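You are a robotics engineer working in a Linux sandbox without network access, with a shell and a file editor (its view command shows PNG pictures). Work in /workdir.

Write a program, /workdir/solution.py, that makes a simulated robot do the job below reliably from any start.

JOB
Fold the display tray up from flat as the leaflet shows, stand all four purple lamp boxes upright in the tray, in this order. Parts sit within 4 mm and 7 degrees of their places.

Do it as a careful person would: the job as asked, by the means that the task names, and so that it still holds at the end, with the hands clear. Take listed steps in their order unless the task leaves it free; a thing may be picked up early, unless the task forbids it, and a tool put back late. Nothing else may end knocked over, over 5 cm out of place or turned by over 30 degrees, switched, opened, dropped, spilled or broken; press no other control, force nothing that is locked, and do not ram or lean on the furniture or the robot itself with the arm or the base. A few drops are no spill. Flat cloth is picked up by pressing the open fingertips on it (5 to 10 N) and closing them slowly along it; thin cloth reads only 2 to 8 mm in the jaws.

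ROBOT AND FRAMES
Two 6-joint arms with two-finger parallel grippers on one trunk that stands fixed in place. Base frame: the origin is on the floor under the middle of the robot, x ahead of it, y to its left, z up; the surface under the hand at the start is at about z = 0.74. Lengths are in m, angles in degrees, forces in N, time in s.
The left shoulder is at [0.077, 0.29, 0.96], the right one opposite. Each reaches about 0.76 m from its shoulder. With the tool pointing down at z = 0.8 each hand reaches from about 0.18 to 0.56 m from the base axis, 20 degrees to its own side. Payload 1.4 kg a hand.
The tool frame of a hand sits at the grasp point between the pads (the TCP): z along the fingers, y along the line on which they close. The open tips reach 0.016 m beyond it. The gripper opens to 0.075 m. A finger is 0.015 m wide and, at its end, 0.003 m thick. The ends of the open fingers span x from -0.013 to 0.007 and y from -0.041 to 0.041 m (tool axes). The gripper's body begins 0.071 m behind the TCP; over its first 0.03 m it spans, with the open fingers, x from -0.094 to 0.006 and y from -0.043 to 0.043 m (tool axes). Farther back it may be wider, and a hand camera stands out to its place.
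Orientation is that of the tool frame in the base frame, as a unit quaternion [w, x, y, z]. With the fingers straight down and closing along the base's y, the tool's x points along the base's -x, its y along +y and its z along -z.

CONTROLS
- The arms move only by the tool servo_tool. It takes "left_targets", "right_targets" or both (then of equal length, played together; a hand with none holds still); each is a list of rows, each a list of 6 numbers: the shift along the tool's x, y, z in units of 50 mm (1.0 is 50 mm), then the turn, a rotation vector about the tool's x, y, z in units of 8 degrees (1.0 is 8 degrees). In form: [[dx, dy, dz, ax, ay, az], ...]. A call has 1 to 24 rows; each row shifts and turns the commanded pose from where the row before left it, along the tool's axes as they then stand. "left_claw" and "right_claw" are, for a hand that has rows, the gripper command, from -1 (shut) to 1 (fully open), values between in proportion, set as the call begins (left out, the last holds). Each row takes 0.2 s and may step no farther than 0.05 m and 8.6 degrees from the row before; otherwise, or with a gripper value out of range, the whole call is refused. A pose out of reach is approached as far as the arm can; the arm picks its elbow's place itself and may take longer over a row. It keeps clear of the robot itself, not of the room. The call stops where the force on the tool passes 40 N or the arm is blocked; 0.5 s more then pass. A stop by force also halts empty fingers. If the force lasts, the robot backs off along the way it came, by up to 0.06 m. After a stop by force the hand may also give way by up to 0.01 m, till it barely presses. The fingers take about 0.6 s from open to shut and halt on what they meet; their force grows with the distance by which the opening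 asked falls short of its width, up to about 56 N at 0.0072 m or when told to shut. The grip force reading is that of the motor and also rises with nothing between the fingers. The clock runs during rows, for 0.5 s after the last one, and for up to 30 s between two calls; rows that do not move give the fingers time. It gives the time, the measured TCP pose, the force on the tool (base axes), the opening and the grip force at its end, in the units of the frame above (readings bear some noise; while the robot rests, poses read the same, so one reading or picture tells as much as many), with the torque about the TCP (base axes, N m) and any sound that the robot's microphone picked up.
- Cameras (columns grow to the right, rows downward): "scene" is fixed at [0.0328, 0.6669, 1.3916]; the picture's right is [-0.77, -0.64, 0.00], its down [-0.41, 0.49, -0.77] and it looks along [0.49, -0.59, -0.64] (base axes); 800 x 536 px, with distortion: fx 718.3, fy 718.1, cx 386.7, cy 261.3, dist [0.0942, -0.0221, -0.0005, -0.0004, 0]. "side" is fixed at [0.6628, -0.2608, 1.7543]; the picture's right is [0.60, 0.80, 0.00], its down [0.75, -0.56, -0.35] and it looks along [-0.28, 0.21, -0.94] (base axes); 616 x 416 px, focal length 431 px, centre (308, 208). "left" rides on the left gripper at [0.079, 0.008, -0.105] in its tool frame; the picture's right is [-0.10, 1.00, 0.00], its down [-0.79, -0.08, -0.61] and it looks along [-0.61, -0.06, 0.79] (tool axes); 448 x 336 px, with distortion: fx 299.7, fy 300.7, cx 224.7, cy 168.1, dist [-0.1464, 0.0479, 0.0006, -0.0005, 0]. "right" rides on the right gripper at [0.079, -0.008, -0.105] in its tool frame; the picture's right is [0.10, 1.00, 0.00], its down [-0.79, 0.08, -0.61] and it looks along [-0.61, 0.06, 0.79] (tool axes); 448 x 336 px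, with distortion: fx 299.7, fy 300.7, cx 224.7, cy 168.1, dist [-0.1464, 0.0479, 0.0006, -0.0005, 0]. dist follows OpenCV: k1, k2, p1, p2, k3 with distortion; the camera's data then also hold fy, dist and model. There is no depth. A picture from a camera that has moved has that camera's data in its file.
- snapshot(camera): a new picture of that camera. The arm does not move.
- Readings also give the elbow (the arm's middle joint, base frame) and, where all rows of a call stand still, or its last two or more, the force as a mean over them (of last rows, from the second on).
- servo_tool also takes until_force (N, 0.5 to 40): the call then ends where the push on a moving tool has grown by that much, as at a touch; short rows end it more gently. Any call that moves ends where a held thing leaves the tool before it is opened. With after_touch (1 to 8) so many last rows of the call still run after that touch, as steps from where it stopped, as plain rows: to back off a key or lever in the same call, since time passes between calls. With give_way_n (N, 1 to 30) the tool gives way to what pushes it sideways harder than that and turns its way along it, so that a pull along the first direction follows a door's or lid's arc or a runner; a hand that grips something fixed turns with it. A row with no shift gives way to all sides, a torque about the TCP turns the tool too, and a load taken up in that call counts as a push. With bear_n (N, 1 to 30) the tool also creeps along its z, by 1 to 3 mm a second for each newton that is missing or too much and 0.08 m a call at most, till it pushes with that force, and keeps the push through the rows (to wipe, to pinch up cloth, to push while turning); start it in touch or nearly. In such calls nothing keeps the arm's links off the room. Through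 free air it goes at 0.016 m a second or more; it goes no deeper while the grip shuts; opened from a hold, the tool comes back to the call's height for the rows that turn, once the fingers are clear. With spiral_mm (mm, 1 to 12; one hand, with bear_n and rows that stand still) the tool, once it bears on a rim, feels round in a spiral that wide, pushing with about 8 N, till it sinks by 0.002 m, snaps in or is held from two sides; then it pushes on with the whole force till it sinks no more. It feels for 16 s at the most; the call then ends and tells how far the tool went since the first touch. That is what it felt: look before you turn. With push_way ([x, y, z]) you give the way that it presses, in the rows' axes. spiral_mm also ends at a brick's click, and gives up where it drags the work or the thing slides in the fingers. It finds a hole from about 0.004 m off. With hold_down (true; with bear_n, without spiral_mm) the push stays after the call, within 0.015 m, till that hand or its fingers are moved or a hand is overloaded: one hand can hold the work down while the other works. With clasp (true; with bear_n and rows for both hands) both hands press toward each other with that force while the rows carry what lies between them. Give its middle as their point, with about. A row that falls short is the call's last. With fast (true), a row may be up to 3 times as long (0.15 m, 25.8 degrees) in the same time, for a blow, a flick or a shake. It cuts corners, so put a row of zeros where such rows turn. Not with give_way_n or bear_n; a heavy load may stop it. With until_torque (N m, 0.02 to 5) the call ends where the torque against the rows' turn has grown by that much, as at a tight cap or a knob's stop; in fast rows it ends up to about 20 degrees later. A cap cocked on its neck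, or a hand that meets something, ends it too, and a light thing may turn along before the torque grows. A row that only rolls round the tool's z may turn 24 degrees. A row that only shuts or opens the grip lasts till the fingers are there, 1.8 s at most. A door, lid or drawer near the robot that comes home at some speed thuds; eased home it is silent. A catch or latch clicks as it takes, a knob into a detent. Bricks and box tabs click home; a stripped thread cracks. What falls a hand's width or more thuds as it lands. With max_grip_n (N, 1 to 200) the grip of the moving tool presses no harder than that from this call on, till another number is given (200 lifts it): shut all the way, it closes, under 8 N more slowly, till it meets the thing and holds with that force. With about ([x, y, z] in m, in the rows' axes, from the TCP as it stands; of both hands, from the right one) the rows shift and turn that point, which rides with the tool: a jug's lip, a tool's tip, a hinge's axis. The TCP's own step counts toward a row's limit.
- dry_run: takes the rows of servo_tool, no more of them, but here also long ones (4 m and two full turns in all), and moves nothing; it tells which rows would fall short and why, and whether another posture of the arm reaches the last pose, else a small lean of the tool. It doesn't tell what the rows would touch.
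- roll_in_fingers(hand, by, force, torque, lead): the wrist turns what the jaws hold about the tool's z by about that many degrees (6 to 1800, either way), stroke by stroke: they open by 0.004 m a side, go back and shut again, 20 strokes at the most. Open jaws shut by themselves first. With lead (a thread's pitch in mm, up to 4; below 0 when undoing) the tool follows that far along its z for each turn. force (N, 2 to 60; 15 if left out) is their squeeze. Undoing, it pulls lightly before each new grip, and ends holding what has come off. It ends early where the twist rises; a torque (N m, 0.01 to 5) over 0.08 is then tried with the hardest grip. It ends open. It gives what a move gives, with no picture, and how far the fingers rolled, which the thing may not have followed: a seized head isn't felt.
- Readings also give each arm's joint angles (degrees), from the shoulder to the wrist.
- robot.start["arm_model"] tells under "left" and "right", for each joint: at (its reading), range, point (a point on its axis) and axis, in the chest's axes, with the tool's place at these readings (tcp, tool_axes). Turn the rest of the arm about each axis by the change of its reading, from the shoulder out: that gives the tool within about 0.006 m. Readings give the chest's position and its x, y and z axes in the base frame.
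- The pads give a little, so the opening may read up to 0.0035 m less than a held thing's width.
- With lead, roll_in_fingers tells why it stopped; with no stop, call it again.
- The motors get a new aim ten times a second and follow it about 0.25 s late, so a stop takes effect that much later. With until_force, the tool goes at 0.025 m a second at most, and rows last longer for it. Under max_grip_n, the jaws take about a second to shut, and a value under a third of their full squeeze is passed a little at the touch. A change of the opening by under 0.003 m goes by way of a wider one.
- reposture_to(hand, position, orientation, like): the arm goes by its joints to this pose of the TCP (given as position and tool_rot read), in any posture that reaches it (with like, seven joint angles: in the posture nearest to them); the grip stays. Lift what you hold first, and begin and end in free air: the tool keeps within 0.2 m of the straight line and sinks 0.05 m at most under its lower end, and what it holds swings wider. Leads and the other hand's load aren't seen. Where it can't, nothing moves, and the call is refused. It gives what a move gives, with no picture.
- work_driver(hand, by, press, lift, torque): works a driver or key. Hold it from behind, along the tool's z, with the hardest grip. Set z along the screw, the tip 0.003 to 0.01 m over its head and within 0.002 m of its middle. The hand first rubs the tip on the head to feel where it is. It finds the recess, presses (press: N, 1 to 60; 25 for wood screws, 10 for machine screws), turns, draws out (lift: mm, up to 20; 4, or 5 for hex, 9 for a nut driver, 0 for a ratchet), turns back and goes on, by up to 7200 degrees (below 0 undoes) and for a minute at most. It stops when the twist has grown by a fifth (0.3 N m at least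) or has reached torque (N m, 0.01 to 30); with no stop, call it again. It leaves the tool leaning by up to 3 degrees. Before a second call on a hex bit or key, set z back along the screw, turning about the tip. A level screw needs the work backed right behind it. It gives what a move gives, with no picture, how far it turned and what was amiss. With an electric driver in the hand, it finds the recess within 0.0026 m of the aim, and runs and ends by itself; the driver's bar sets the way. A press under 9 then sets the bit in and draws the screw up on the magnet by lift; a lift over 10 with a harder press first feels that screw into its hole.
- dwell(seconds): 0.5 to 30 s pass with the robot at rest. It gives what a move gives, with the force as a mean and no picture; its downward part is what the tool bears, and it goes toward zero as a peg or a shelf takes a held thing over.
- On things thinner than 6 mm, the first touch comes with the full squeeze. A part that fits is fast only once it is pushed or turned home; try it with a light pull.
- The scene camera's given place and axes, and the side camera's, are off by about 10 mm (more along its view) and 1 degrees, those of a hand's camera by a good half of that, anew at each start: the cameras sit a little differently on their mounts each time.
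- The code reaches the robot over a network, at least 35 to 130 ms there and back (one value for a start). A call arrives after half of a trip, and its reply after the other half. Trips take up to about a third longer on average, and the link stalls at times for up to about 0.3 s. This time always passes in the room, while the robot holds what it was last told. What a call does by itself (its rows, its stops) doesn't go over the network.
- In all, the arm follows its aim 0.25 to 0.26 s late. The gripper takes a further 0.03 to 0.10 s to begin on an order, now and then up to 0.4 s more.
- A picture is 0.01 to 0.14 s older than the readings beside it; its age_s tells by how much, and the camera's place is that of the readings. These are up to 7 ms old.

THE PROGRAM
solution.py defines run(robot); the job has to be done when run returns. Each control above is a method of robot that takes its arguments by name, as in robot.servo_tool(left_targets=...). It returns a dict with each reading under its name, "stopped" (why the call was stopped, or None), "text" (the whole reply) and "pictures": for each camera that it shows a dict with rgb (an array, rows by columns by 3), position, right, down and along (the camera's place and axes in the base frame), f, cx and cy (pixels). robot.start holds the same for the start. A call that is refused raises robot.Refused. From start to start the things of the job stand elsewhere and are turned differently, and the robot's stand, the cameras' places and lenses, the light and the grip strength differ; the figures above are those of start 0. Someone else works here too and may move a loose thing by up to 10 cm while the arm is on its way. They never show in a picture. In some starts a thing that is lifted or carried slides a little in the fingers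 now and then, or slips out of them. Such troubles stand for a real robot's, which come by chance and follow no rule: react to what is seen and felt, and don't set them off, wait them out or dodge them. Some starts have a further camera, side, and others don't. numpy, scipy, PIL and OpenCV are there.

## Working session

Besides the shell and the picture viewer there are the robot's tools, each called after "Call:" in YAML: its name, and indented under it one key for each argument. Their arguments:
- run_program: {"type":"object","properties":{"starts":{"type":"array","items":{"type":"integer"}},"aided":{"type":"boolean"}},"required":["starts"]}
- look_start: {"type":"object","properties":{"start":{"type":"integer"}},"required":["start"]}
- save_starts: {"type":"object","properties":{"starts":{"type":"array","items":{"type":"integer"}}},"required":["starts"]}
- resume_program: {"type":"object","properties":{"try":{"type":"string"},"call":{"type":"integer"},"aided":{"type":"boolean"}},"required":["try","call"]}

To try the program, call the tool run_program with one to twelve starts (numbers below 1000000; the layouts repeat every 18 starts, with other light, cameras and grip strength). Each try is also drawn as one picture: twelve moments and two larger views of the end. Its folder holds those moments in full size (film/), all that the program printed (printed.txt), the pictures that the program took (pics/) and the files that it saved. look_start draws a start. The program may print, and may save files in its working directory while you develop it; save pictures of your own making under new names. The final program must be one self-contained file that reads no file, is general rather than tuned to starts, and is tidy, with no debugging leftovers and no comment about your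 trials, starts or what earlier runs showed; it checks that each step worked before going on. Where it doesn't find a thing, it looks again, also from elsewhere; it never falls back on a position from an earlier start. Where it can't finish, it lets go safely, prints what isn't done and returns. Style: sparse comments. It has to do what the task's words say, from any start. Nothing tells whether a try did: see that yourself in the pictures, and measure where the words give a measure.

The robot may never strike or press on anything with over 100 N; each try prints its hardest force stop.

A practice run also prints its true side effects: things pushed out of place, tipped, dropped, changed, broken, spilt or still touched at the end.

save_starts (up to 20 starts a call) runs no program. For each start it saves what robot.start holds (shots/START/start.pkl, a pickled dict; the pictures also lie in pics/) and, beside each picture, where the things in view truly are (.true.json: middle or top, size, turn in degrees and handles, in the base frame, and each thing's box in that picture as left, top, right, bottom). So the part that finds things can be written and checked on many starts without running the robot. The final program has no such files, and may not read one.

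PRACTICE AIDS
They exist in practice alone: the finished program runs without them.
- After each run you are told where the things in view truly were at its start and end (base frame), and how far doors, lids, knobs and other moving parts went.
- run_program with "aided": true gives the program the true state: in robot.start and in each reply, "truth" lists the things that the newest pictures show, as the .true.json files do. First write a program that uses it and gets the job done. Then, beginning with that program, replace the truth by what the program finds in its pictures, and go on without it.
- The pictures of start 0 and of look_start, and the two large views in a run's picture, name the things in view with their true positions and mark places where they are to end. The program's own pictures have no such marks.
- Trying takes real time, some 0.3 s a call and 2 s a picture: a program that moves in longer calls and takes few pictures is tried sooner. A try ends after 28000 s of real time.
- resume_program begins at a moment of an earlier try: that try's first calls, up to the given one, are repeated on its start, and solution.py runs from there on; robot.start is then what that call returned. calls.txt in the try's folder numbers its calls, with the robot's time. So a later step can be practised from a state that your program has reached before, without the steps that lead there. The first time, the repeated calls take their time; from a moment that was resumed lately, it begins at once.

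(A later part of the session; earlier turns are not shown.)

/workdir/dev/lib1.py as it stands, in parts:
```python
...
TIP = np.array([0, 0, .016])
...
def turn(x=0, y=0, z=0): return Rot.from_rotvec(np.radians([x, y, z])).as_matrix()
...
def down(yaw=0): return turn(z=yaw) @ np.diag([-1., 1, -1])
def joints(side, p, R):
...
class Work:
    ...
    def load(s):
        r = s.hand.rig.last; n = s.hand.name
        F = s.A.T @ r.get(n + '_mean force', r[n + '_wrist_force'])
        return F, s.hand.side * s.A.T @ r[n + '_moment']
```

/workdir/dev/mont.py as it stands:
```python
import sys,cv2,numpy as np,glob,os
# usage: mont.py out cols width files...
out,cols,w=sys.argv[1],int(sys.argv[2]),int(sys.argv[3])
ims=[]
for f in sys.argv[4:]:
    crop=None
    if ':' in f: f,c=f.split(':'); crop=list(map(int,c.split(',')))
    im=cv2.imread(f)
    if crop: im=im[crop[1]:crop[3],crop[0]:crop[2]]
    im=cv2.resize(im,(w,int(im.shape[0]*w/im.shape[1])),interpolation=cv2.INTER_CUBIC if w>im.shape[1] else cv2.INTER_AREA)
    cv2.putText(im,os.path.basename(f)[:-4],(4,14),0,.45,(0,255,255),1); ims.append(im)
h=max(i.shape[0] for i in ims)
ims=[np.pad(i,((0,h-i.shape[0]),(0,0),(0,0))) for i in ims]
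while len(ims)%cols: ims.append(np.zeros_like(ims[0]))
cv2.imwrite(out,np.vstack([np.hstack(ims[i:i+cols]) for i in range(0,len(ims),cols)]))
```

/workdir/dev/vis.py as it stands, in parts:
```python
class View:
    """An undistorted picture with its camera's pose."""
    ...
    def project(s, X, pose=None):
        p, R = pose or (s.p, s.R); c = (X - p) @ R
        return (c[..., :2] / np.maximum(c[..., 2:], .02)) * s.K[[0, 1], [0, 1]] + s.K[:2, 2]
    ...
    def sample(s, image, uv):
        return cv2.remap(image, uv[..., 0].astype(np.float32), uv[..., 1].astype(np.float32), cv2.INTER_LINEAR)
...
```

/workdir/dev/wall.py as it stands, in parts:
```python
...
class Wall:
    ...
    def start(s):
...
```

View /workdir/tmp/a.png

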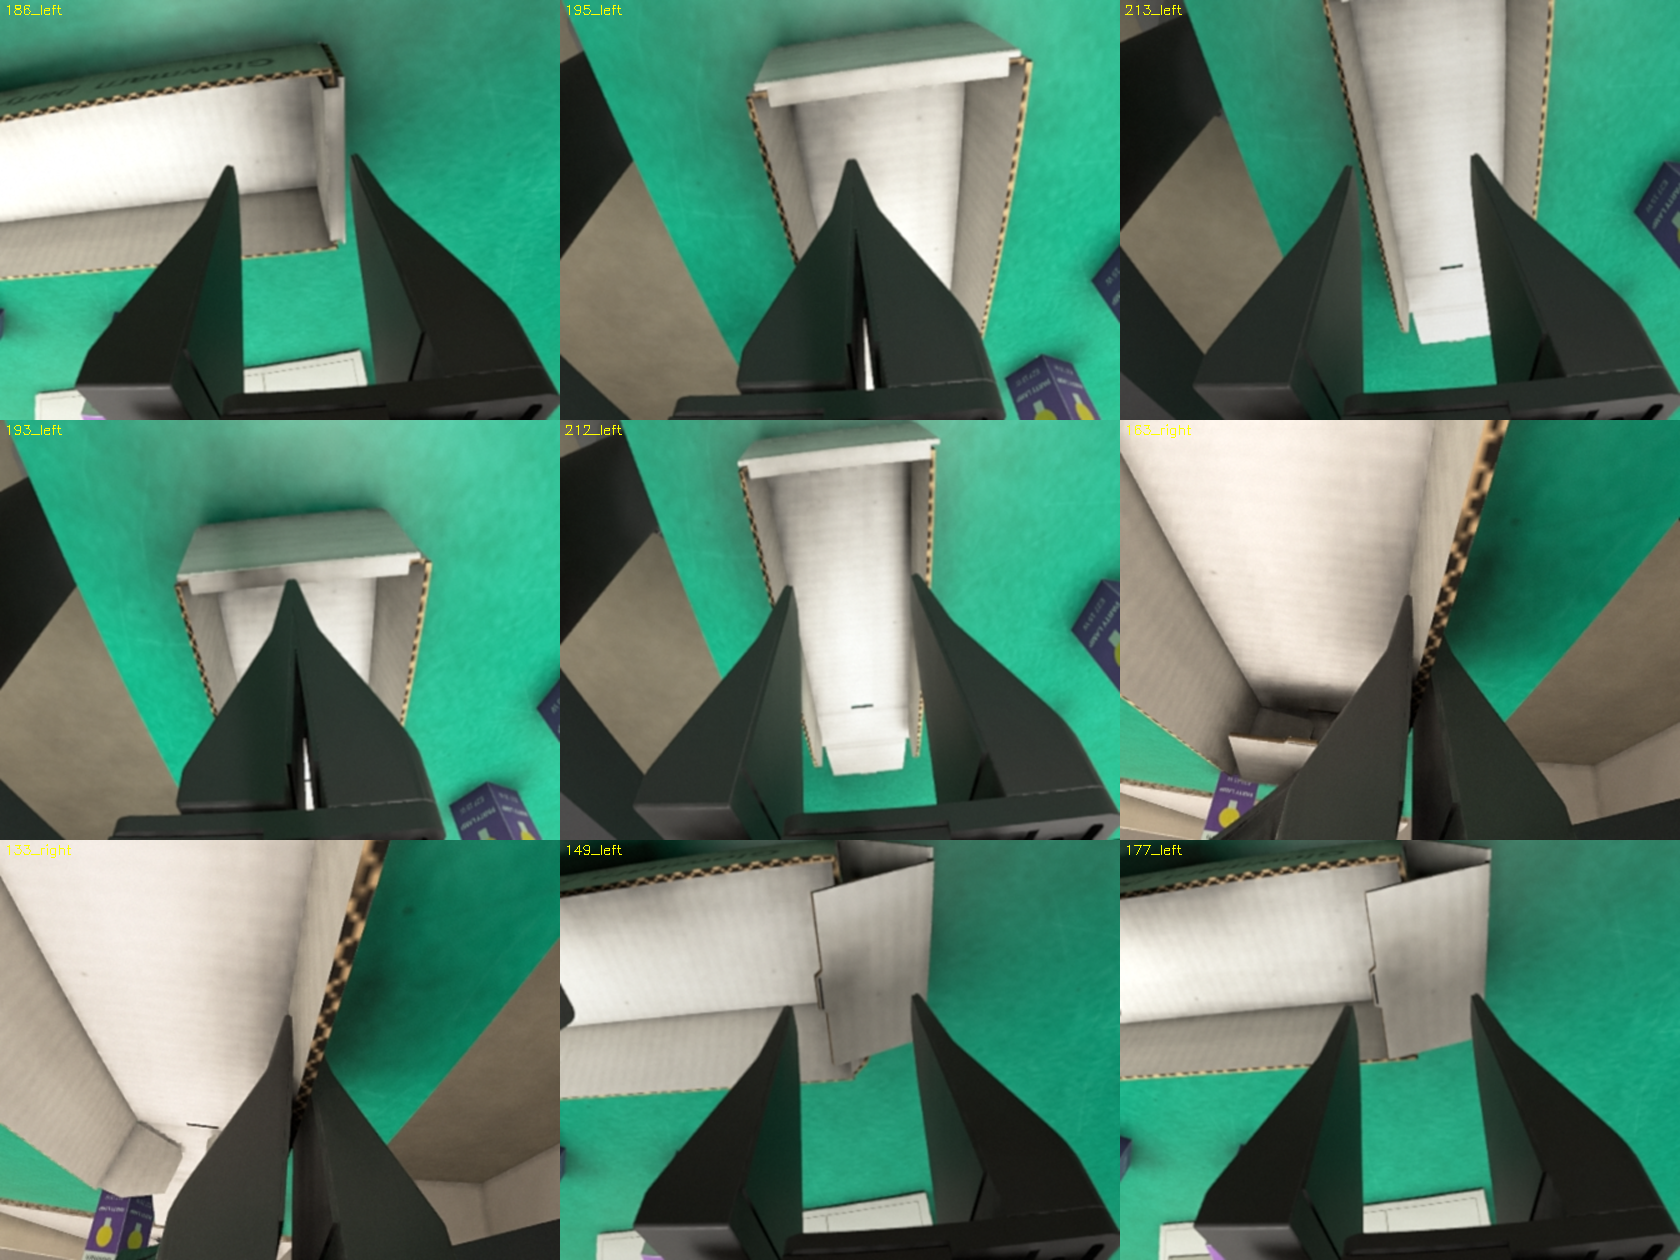

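View /workdir/runs/032_start17/film.png

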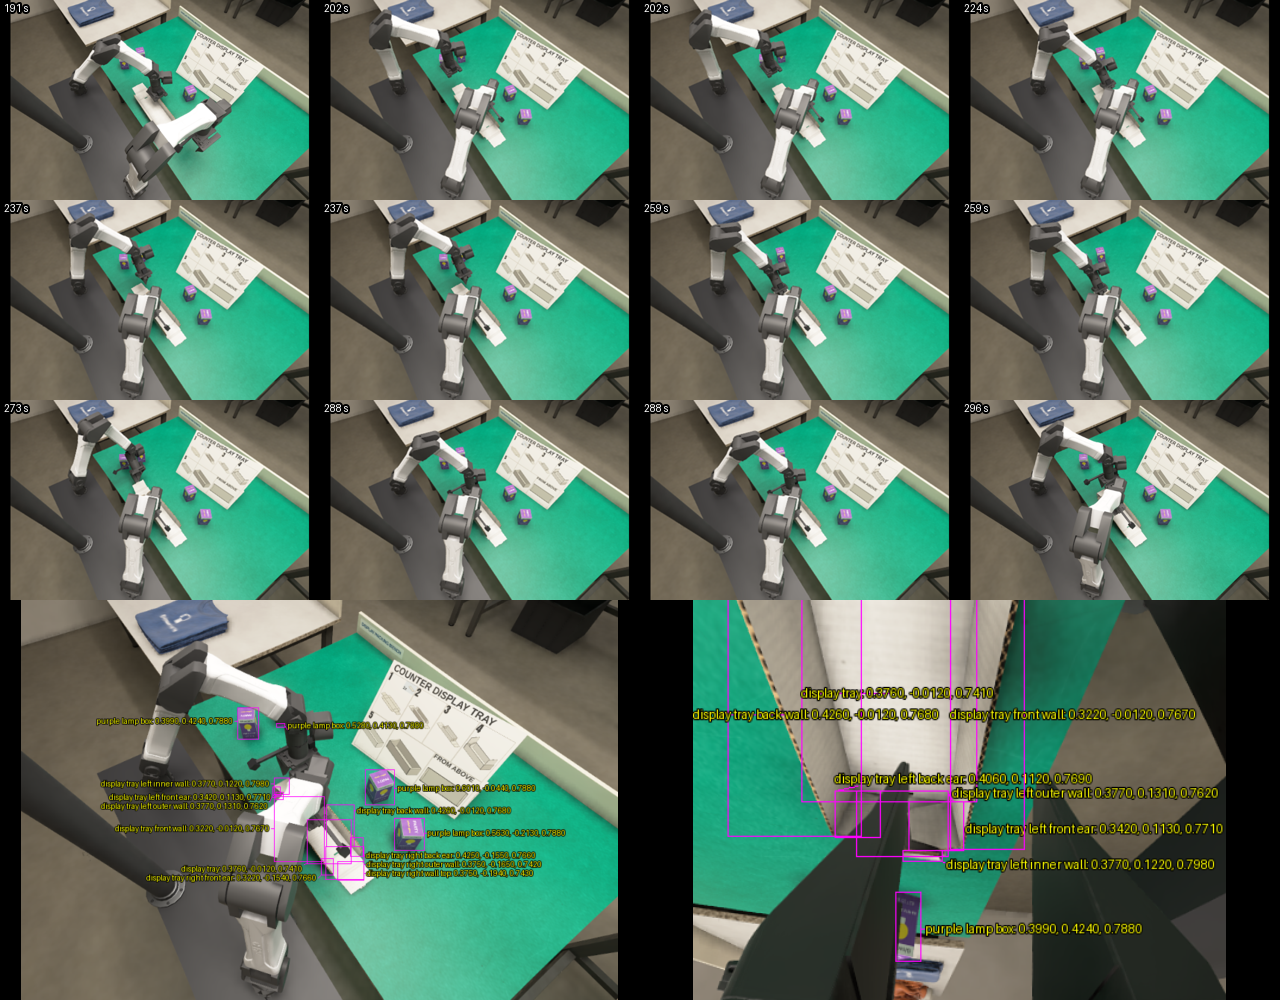

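```bash
cd /workdir/dev; cat > c1.py <<'E'
exec(open('lib1.py').read())
def margin(p,R):
    d,q=joints(1,p,R); return min((.516-d)*400,88-abs(q[3]),88-abs(q[4]),118-abs(q[5]))
def top(x0,y0,yaw,Y,side,X,z,k=-1,grip=0):
    best=0
    for a in range(0,70,2):
        R=turn(y=-k*a)@turn(x=-side)@down(-90); A=turn(z=yaw); R=A@R
        tip=np.array([x0,y0,.74])+A@[X,Y,z]-R[:,2]*grip
        if margin(tip-R@TIP,R)<1: break
        best=a
    return best
for x0 in (.34,.36,.38,.40,.42,.445):
    print('x0',x0)
    for y0,yaw in ((0,0),(0.06,0),(0,10),(0,20)):
        print('  y0',y0,'yaw',yaw,'overfold',[[top(x0,y0,yaw,Y,s,-.0465,0,grip=.022) for s in (10,22,35)] for Y in (.0,.05,.1)],'rock',[[top(x0,y0,yaw,Y,s,-.052,0) for s in (10,22,35)] for Y in (.05,.1)])
E
python3 c1.py
```

```text
x0 0.34
  y0 0 yaw 0 overfold [[40, 48, 58], [44, 50, 58], [46, 52, 56]] rock [[48, 54, 62], [50, 56, 60]]
  y0 0.06 yaw 0 overfold [[44, 50, 58], [46, 52, 56], [48, 52, 54]] rock [[50, 56, 60], [52, 56, 60]]
  y0 0 yaw 10 overfold [[46, 56, 68], [50, 58, 68], [54, 60, 66]] rock [[54, 62, 68], [58, 64, 68]]
  y0 0 yaw 20 overfold [[54, 66, 68], [58, 68, 68], [62, 68, 68]] rock [[62, 68, 68], [66, 68, 68]]
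x0 0.36
  y0 0 yaw 0 overfold [[36, 44, 54], [40, 46, 54], [42, 48, 54]] rock [[44, 50, 58], [46, 52, 58]]
  y0 0.06 yaw 0 overfold [[40, 48, 54], [44, 48, 52], [44, 48, 52]] rock [[48, 52, 58], [50, 52, 56]]
  y0 0 yaw 10 overfold [[42, 52, 64], [46, 56, 64], [50, 56, 64]] rock [[50, 60, 68], [54, 60, 68]]
  y0 0 yaw 20 overfold [[50, 62, 68], [54, 64, 68], [58, 66, 68]] rock [[58, 68, 68], [62, 68, 68]]
x0 0.38
  y0 0 yaw 0 overfold [[32, 42, 50], [36, 44, 50], [40, 44, 50]] rock [[40, 48, 54], [44, 48, 54]]
  y0 0.06 yaw 0 overfold [[38, 44, 50], [40, 44, 50], [42, 44, 48]] rock [[44, 48, 54], [46, 48, 52]]
  y0 0 yaw 10 overfold [[38, 48, 60], [42, 52, 60], [46, 54, 60]] rock [[46, 56, 66], [50, 58, 64]]
  y0 0 yaw 20 overfold [[44, 58, 68], [50, 62, 68], [54, 64, 68]] rock [[54, 66, 68], [60, 68, 68]]
x0 0.4
  y0 0 yaw 0 overfold [[28, 38, 46], [34, 40, 46], [36, 40, 46]] rock [[38, 44, 50], [40, 46, 50]]
  y0 0.06 yaw 0 overfold [[34, 40, 46], [36, 42, 46], [38, 42, 44]] rock [[40, 46, 50], [42, 46, 48]]
  y0 0 yaw 10 overfold [[34, 44, 56], [38, 48, 58], [42, 50, 58]] rock [[42, 52, 62], [46, 54, 62]]
  y0 0 yaw 20 overfold [[40, 54, 68], [46, 58, 68], [52, 60, 68]] rock [[50, 62, 68], [56, 64, 68]]
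x0 0.42
  y0 0 yaw 0 overfold [[26, 34, 42], [30, 36, 44], [32, 38, 42]] rock [[34, 40, 48], [36, 42, 46]]
  y0 0.06 yaw 0 overfold [[30, 36, 44], [34, 38, 42], [34, 38, 40]] rock [[38, 42, 46], [40, 42, 46]]
  y0 0 yaw 10 overfold [[28, 40, 52], [34, 44, 54], [40, 46, 54]] rock [[38, 48, 58], [44, 50, 58]]
  y0 0 yaw 20 overfold [[34, 50, 66], [42, 54, 66], [48, 56, 66]] rock [[46, 58, 68], [52, 60, 68]]
x0 0.445
  y0 0 yaw 0 overfold [[20, 28, 38], [26, 32, 38], [28, 34, 38]] rock [[28, 36, 42], [32, 38, 42]]
  y0 0.06 yaw 0 overfold [[26, 32, 38], [30, 34, 38], [30, 34, 36]] rock [[32, 38, 42], [34, 38, 40]]
  y0 0 yaw 10 overfold [[22, 34, 48], [30, 40, 48], [34, 42, 50]] rock [[34, 42, 52], [38, 46, 54]]
  y0 0 yaw 20 overfold [[26, 42, 58], [36, 48, 62], [42, 52, 62]] rock [[40, 52, 66], [46, 56, 66]]
```

```bash
cd /workdir/shots; python3 ../dev/mont.py ../tmp/a.png 6 300 $(for s in 0 1 2 3 4 5 7 8 9 10 11 12 13 14 15 16 17; do echo $s/pics/000_right.png; done) 15/pics/000_scene.png
```

```text
(no output)
```

View /workdir/tmp/a.png

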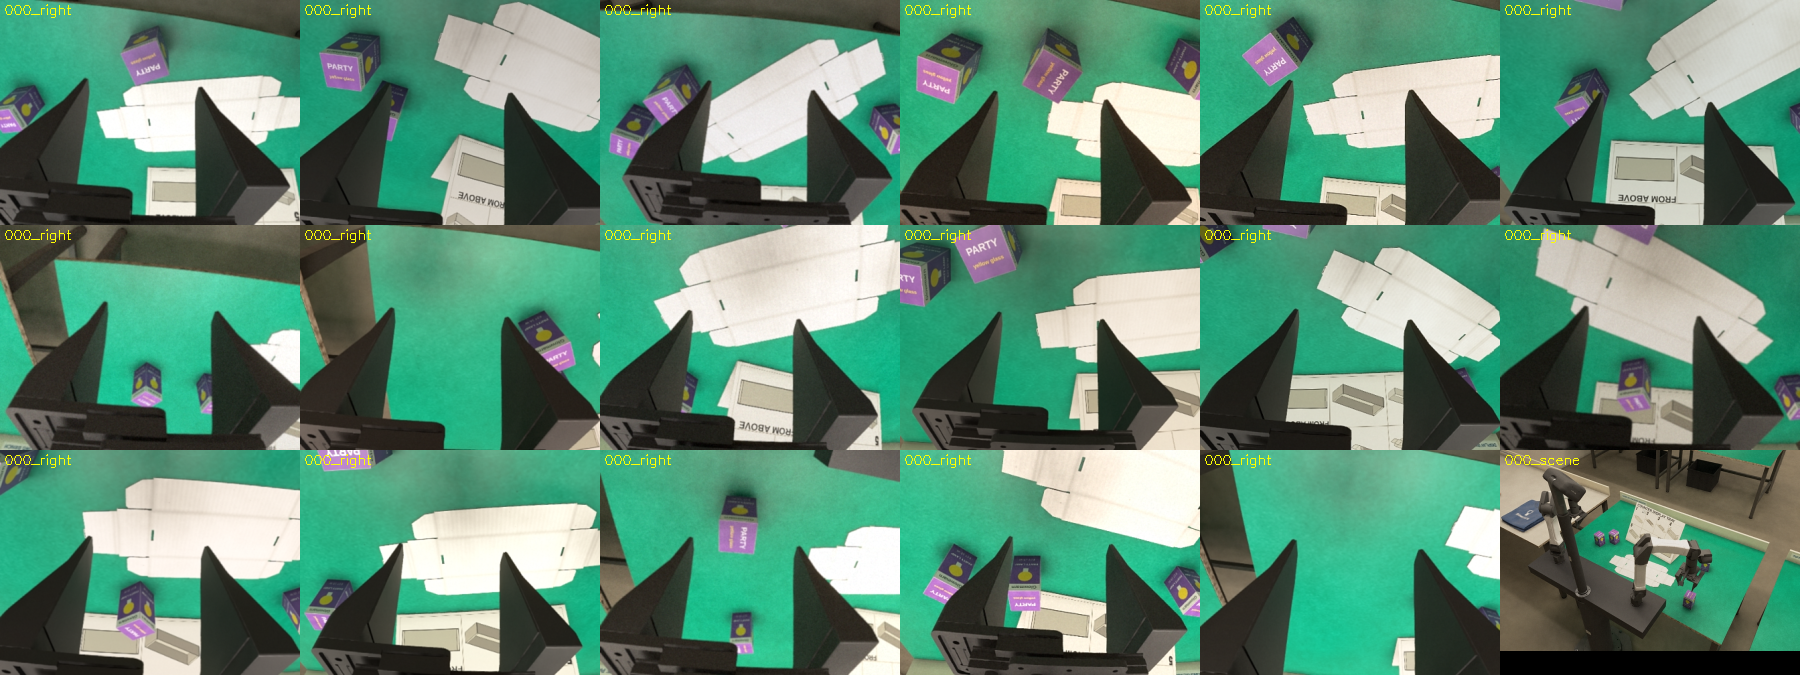

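```bash
cd /workdir/dev; cat > c2.py <<'E'
exec(open('lib1.py').read()); exec(open('vis.py').read())
import pickle,itertools
S={st:pickle.load(open('../shots/%d/start.pkl'%st,'rb')) for st in [0,1,2,3,4,5,7,8,9,10,11,12,13,14,15,16,17]}
for st,s in S.items(): print(st,np.round(s['left_position'],2),np.round(s['right_position'],2),[round(s['pictures'][k]['f']) for k in ('left','right')],s['pictures']['left']['rgb'].shape, end=' | ')
Vs=[View(s['pictures']['left']) for s in S.values()]
dark=np.mean([(v.rgb.max(-1)<70)&(v.rgb[...,2]<v.rgb[...,1]+8) for v in Vs],0)>.15
dark[:110]=False
free=(~dark&Vs[0].valid).astype(np.float32); v=Vs[0]
cv2.imwrite('../tmp/a.png',free*255)
s=S[0]; w,*u=s['left_tool_rot']; R=Rot.from_quat([*u,w]).as_matrix(); mp=R.T@(v.p-s['left_position']); mR=R.T@v.R; print(mp,mR)
X,Y=np.meshgrid(np.arange(.18,.72,.02),np.arange(0,.6,.02),indexing='ij'); G=np.stack([X,Y,X*0+.837],-1)
G=G[np.hypot(X-.06,Y-.3)<.68]
cands=[]
for x,y,z,yaw,pitch in itertools.product(np.arange(.15,.55,.05),np.arange(.17,.56,.06),(1.,1.05,1.1),(-90,-60,-30,0,30,60,90),(-15,0,15)):
    R=down(yaw)@turn(y=pitch); p=np.array([x,y,z]); d,q=joints(1,p,R)
    if d>.5 or d<.2 or abs(q[3])>84 or abs(q[5])>112 or q[1]<-20 or q[2]>155: continue
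    ok=np.ones(len(G),bool)
    for dx,dy in ((1,1),(1,-1),(-1,1),(-1,-1)):
        P_=G+[dx*.032,dy*.032,0]; c=(P_-p-R@mp)@(R@mR); uv=v.project(P_,(p+R@mp,R@mR))
        ok&=(v.sample(free,uv[None])[0]>.9)&(c[:,2]>.05)&(np.hypot(*(P_-p-R@mp)[:,:2].T)<1.25*((p+R@mp)[2]-.837))
    cands.append(((x,y,z,yaw,pitch),ok,q))
print(len(cands),len(G)); A=np.array([c[1] for c in cands])
for n in (4,5,6):
    pick=[]
    for it in range(n*4):
        if len(pick)==n: pick.pop(0)
        cov=A[pick].any(0) if pick else np.zeros(len(G),bool)
        pick.append((A&~cov).sum(1).argmax())
    print(n,A[pick].any(0).mean(),[(np.round(cands[i][0],2).tolist(),cands[i][2].round().tolist()) for i in pick])
E
python3 c2.py
```

```text
0 [0.31 0.13 0.95] [ 0.31 -0.13  1.  ] [300, 300] (336, 448, 3) | 1 [ 0.27 -0.01  0.95] [ 0.31 -0.31  0.99] [300, 300] (336, 448, 3) | 2 [0.3  0.39 0.98] [ 0.32 -0.24  0.97] [300, 300] (336, 448, 3) | 3 [0.36 0.48 0.95] [ 0.35 -0.23  0.95] [300, 300] (336, 448, 3) | 4 [0.26 0.46 1.02] [ 0.3  -0.15  0.98] [300, 300] (336, 448, 3) | 5 [0.27 0.03 0.95] [ 0.35 -0.28  0.98] [300, 300] (336, 448, 3) | 7 [0.32 0.09 0.95] [ 0.24 -0.48  1.01] [300, 300] (336, 448, 3) | 8 [0.26 0.47 0.99] [ 0.33 -0.52  0.95] [300, 300] (336, 448, 3) | 9 [0.27 0.05 0.95] [ 0.32 -0.22  0.95] [300, 300] (336, 448, 3) | 10 [0.27 0.06 0.95] [ 0.35 -0.28  0.95] [300, 300] (336, 448, 3) | 11 [0.3  0.14 0.99] [ 0.3  -0.14  1.  ] [300, 300] (336, 448, 3) | 12 [0.32 0.09 0.95] [ 0.32 -0.23  0.95] [300, 300] (336, 448, 3) | 13 [0.35 0.19 0.95] [ 0.36 -0.17  0.95] [300, 300] (336, 448, 3) | 14 [0.35 0.19 0.95] [ 0.32 -0.1   0.95] [300, 300] (336, 448, 3) | 15 [0.3  0.4  0.95] [ 0.21 -0.52  0.99] [300, 300] (336, 448, 3) | 16 [0.36 0.17 0.95] [ 0.36 -0.16  0.95] [300, 300] (336, 448, 3) | 17 [0.32 0.24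 0.95] [ 0.29 -0.42  0.98] [300, 300] (336, 448, 3) | [ 0.0787  0.008  -0.1055] [[-0.098  -0.7871 -0.609 ]
 [ 0.9952 -0.0777 -0.0597]
 [-0.0003 -0.6119  0.7909]]
559 800
4 0.63375 [([0.35, 0.47, 1.05, -90.0, 15.0], [16.0, 6.0, 86.0, 84.0, 14.0, 107.0]), ([0.35, 0.23, 1.05, 0.0, -15.0], [-14.0, 4.0, 84.0, 78.0, 3.0, -13.0]), ([0.2, 0.17, 1.0, 0.0, 0.0], [-35.0, -10.0, 109.0, 81.0, 0.0, -35.0]), ([0.45, 0.29, 1.05, 0.0, -15.0], [-1.0, 27.0, 55.0, 84.0, 0.0, -1.0])]
5 0.715 [([0.35, 0.47, 1.05, -90.0, 15.0], [16.0, 6.0, 86.0, 84.0, 14.0, 107.0]), ([0.3, 0.23, 1.05, -30.0, -15.0], [-16.0, -7.0, 94.0, 78.0, -4.0, 13.0]), ([0.2, 0.17, 1.0, 0.0, 0.0], [-35.0, -10.0, 109.0, 81.0, 0.0, -35.0]), ([0.45, 0.29, 1.05, 0.0, -15.0], [-1.0, 27.0, 55.0, 84.0, 0.0, -1.0]), ([0.45, 0.53, 1.0, -90.0, 15.0], [20.0, 32.0, 63.0, 80.0, 14.0, 111.0])]
6 0.78 [([0.35, 0.47, 1.05, -90.0, 15.0], [16.0, 6.0, 86.0, 84.0, 14.0, 107.0]), ([0.35, 0.17, 1.05, 0.0, -15.0], [-24.0, 8.0, 79.0, 79.0, 6.0, -23.0]), ([0.2, 0.29, 1.0, 0.0, 0.0], [-3.0, -19.0, 116.0, 83.0, 0.0, -3.0]), ([0.45, 0.29, 1.05, 0.0, -15.0], [-1.0, 27.0, 55.0, 84.0, 0.0, -1.0]), ([0.45, 0.53, 1.0, -90.0, 15.0], [20.0, 32.0, 63.0, 80.0, 14.0, 111.0]), ([0.2, 0.17, 1.05, -30.0, -15.0], [-43.0, -19.0, 103.0, 81.0, 3.0, -12.0])][ WARN:0@0.607] global loadsave.cpp:1063 imwrite_ Unsupported depth image for selected encoder is fallbacked to CV_8U.
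```

```bash
cd /workdir/dev; cat > c3.py <<'E'
exec(open('lib1.py').read()); exec(open('vis.py').read())
import pickle,json
s=pickle.load(open('../shots/0/start.pkl','rb')); print([ (j['at'],j['range']) for j in (s['arm_model']['left']['joints'] if 'joints' in s['arm_model']['left'] else s['arm_model']['left'])]); print([k for k in s])
for st in [0,1,2,3,4,5,7,8,9,10,11,12,13,14,15,16,17]:
    s=pickle.load(open('../shots/%d/start.pkl'%st,'rb')); out=[]; B=set()
    for c,pic in s['pictures'].items():
        v=View(pic); g=np.median(v.rgb[...,1][v.green>.2]) if (v.green>.2).any() else 1
        for t in json.load(open('../shots/%d/pics/000_%s.true.json'%(st,c)))['things']:
            if t['name'].startswith('purple'):
                B.add(tuple(np.round(t['centre'][:2],2).tolist()))
                if c in('left','right'):
                    l,tp,r,b=t['box']; px=v.rgb[tp+20:b+20,l+20:r+20].reshape(-1,3); px=px[(px[:,2]>px[:,1]+12)&(px[:,0]>px[:,1])]
                    if len(px)>1500:
                        o=px[np.argsort(px[:,0])]; out.append('%s/%s/%d'%(o[len(o)//8].astype(int),o[-len(o)//6].astype(int),g))
    print(st,sorted(B),*out[:2])
E
python3 c3.py; grep -l -i drag *.py; cat e2.py | head -30
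```

```text
def run(robot):
    b=Bot(robot); T=Tray(b.truth)
    off=np.array([0.003,.025,.016])
    def rep(tag):
        a=np.radians(fw()); F=T.R.T@felt(b,'left'); c,s=np.cos(a),np.sin(a)
        P(tag,'| L',(T.tip(b.pose('left'),off)*1000).round(1),ang(T.R.T@b.pose('left')[1]@RL.T).round(0),F.round(1),'n %.1f t %.1f'%(-F[0]*c-F[2]*s,-F[0]*s+F[2]*c),'%.1f'%fw(),ang_line(b.last['truth']).replace('=-0','=0'))
    def L(tip,F=(0,0,0)): return ff('left',T.pose(tip,RL,off),T.R@F,off)
    def fw(): return [x['now'] for x in b.last['truth'] if x['name'].endswith('back wall')][0]
    RH=rv([30,0,0])@down(90)
    RL=rv([0,14,0])@rv([-30,0,0])@down(-90)
    b.go(right=T.pose([0.0,-.0,.10],RH),left=L([.101,.07,.12]),claw=dict(left=.33,right=-1))
    b.go(right=T.pose([0.0,-.0,.02],RH),left=L([.101,.07,.02]))
    b.go(right=T.pose([0.0,-.0,.0],RH),step=.01)
    b.go(right=ff('right',T.pose([0.0,-.0,.003],RH),[0,0,-22]),step=.01)
    b.go(left=L([.101,.07,-.008]),step=.005); rep('land')
    for F in ([-4,0,-4],[-8,0,-5],[-11,0,-4],[-11,0,0]):
        b.go(left=L([.095,.07,0.002],F),step=.005);rep('F%s'%F)
    b.snap('left')
    for i in range(1,16):
        a=np.radians(3*i); c,s=np.cos(a),np.sin(a); ft=min(1.5*i,5)
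        b.go(left=L([.044+.051*c,.07,.002+.051*s],[-11*c-ft*s,0,-11*s+ft*c]),step=.005);rep('up%d'%i)
        if i%5==0: b.snap('left')
        if T.tip(b.pose('left'),off)[0]<.046+.051*c-.02: break
    t=T.tip(b.pose('left'),off)
    b.go(left=L(t+[0.01,0,0.005]),step=.01);rep('rel')
    b.go(left=L([.12,.07,.06]),step=.01);rep('rel')
    b.go(left=[b.cmd['left']]*20);rep('rel')
    b.snap('left')Traceback (most recent call last):
  File "/workdir/dev/c3.py", line 3, in <module>
    s=pickle.load(open('../shots/0/start.pkl','rb')); print([ (j['at'],j['range']) for j in (s['arm_model']['left']['joints'] if 'joints' in s['arm_model']['left'] else s['arm_model']['left'])]); print([k for k in s])
                                                               ~^^^^^^
TypeError: string indices must be integers, not 'str'
```

```bash
cd /workdir/dev; sed -i "3s/.*/s=pickle.load(open('..\/shots\/0\/start.pkl','rb')); print(s['arm_model']['left'].get('range')); print(list(s))/" c3.py; python3 c3.py; python3 -c "
import pickle; print(str(pickle.load(open('../shots/0/start.pkl','rb'))['arm_model']['left'])[:900])"
```

```text
[[-148.0, 173.0], [-88.0, 118.0], [0.0, 0.0], [2.0, 175.0], [-88.0, 88.0], [2.0, 178.0], [-118.0, 118.0]]
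['stopped', 'text', 't', 'left_position', 'left_tool_rot', 'left_wrist_force', 'left_moment', 'left_grip_width', 'left_gripper_force', 'left_joint angles', 'left_elbow', 'right_position', 'right_tool_rot', 'right_wrist_force', 'right_moment', 'right_grip_width', 'right_gripper_force', 'right_joint angles', 'right_elbow', 'chest position', 'chest axes', 'pictures', 'arm_model']
{'at': [30.33, 14.48, 0.0, 94.67, 70.8, 89.74, 30.13], 'range': [[-148.0, 173.0], [-88.0, 118.0], [0.0, 0.0], [2.0, 175.0], [-88.0, 88.0], [2.0, 178.0], [-118.0, 118.0]], 'point': [[0.06, 0.3, -0.0409], [0.0772, 0.2899, 0.0], [0.0772, 0.2899, 0.0], [0.1342, 0.2565, 0.2556], [0.351, 0.1297, 0.2319], [0.3851, 0.1097, 0.158], [0.351, 0.1295, 0.1226]], 'axis': [[0.0, 0.0, -1.0], [0.505, 0.8631, 0.0], [0.0, 0.0, 0.0], [0.505, 0.8631, 0.0], [0.505, 0.8631, 0.0], [0.8631, -0.505, 0.0009], [0.0015, 0.0043, 1.0]], 'slides': [False, False, False, False, False, False, False], 'tcp': [0.3068, 0.1291, -0.0083], 'tool_axes': [[-1.0, 0.0035, 0.0015], [0.0035, 1.0, -0.0043], [-0.0015, -0.0043, -1.0]]}Traceback (most recent call last):
  File "/workdir/dev/c3.py", line 12, in <module>
    l,tp,r,b=t['box']; px=v.rgb[tp+20:b+20,l+20:r+20].reshape(-1,3); px=px[(px[:,2]>px[:,1]+12)&(px[:,0]>px[:,1])]
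             ~^^^^^^^
KeyError: 'box'
```

```bash
cd /workdir/dev; sed -i "s/if c in('left','right'):/if c in('left','right') and 'box' in t:/; 3s/print.*//" c3.py; python3 c3.py
```

```text
0 [(0.36, -0.14), (0.39, 0.39), (0.51, -0.41), (0.54, 0.37)] [136 109 147]/[161 130 173]/170 [57 56 81]/[184 121 215]/170
1 [(0.22, 0.02), (0.22, 0.1), (0.38, -0.46), (0.48, -0.41)] [145  99 164]/[161 105 180]/145
2 [(0.43, -0.36), (0.48, 0.08), (0.52, -0.46), (0.62, 0.05)] [48 46 67]/[178 116 201]/160 [56 49 72]/[177 121 195]/160
3 [(0.36, -0.01), (0.39, -0.24), (0.39, 0.18), (0.41, -0.38)] [63 49 67]/[85 71 88]/168 [189 115 181]/[203 142 187]/168
4 [(0.35, -0.26), (0.44, 0.37), (0.6, -0.32), (0.64, 0.29)] [170 115 158]/[186 127 194]/163 [70 67 85]/[210 146 209]/193
5 [(0.27, 0.17), (0.28, -0.34), (0.48, -0.39), (0.5, 0.08)] [52 47 70]/[152 122 170]/146 [52 42 66]/[149  94 162]/131
7 [(0.38, 0.13), (0.58, 0.28), (0.6, -0.47), (0.62, -0.29)] [106  73 114]/[129  93 140]/149
8 [(0.41, 0.23), (0.45, -0.33), (0.58, -0.26), (0.61, 0.4)] [55 49 68]/[194 125 183]/180 [58 56 76]/[198 141 209]/175
9 [(0.22, 0.13), (0.24, -0.19), (0.29, 0.25), (0.64, -0.35)] [152 112 163]/[162 120 170]/165 [61 48 77]/[157 103 173]/165
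10 [(0.26, 0.07), (0.33, -0.35), (0.37, -0.46), (0.49, 0.24)] [146 106 150]/[171 124 173]/148 [151 119 168]/[169 126 173]/148
11 [(0.26, -0.21), (0.32, -0.37), (0.46, 0.37), (0.63, 0.23)] [54 43 68]/[159  97 174]/137 [71 56 80]/[166 120 171]/137
12 [(0.26, -0.24), (0.43, 0.21), (0.6, -0.22), (0.61, 0.19)] [60 53 66]/[155 105 147]/136 [70 53 85]/[156 117 162]/138
13 [(0.34, -0.36), (0.53, 0.38), (0.6, 0.23), (0.61, -0.16)] [69 58 88]/[191 123 207]/165 [60 54 76]/[163 111 161]/156
14 [(0.25, -0.22), (0.37, 0.34), (0.49, 0.46), (0.56, -0.34)] [187 135 204]/[194 139 209]/173 [42 40 57]/[139 112 150]/135
15 [(0.28, -0.52), (0.42, 0.28), (0.5, 0.2), (0.61, -0.49)] [54 49 63]/[181 124 196]/182
16 [(0.5, 0.36), (0.54, -0.34), (0.55, -0.19), (0.56, 0.16)] [ 82  66 103]/[125 111 132]/184 [59 53 76]/[203 137 193]/184
17 [(0.4, 0.42), (0.53, 0.41), (0.56, -0.21), (0.6, -0.04)] [61 50 84]/[163 107 195]/167
```

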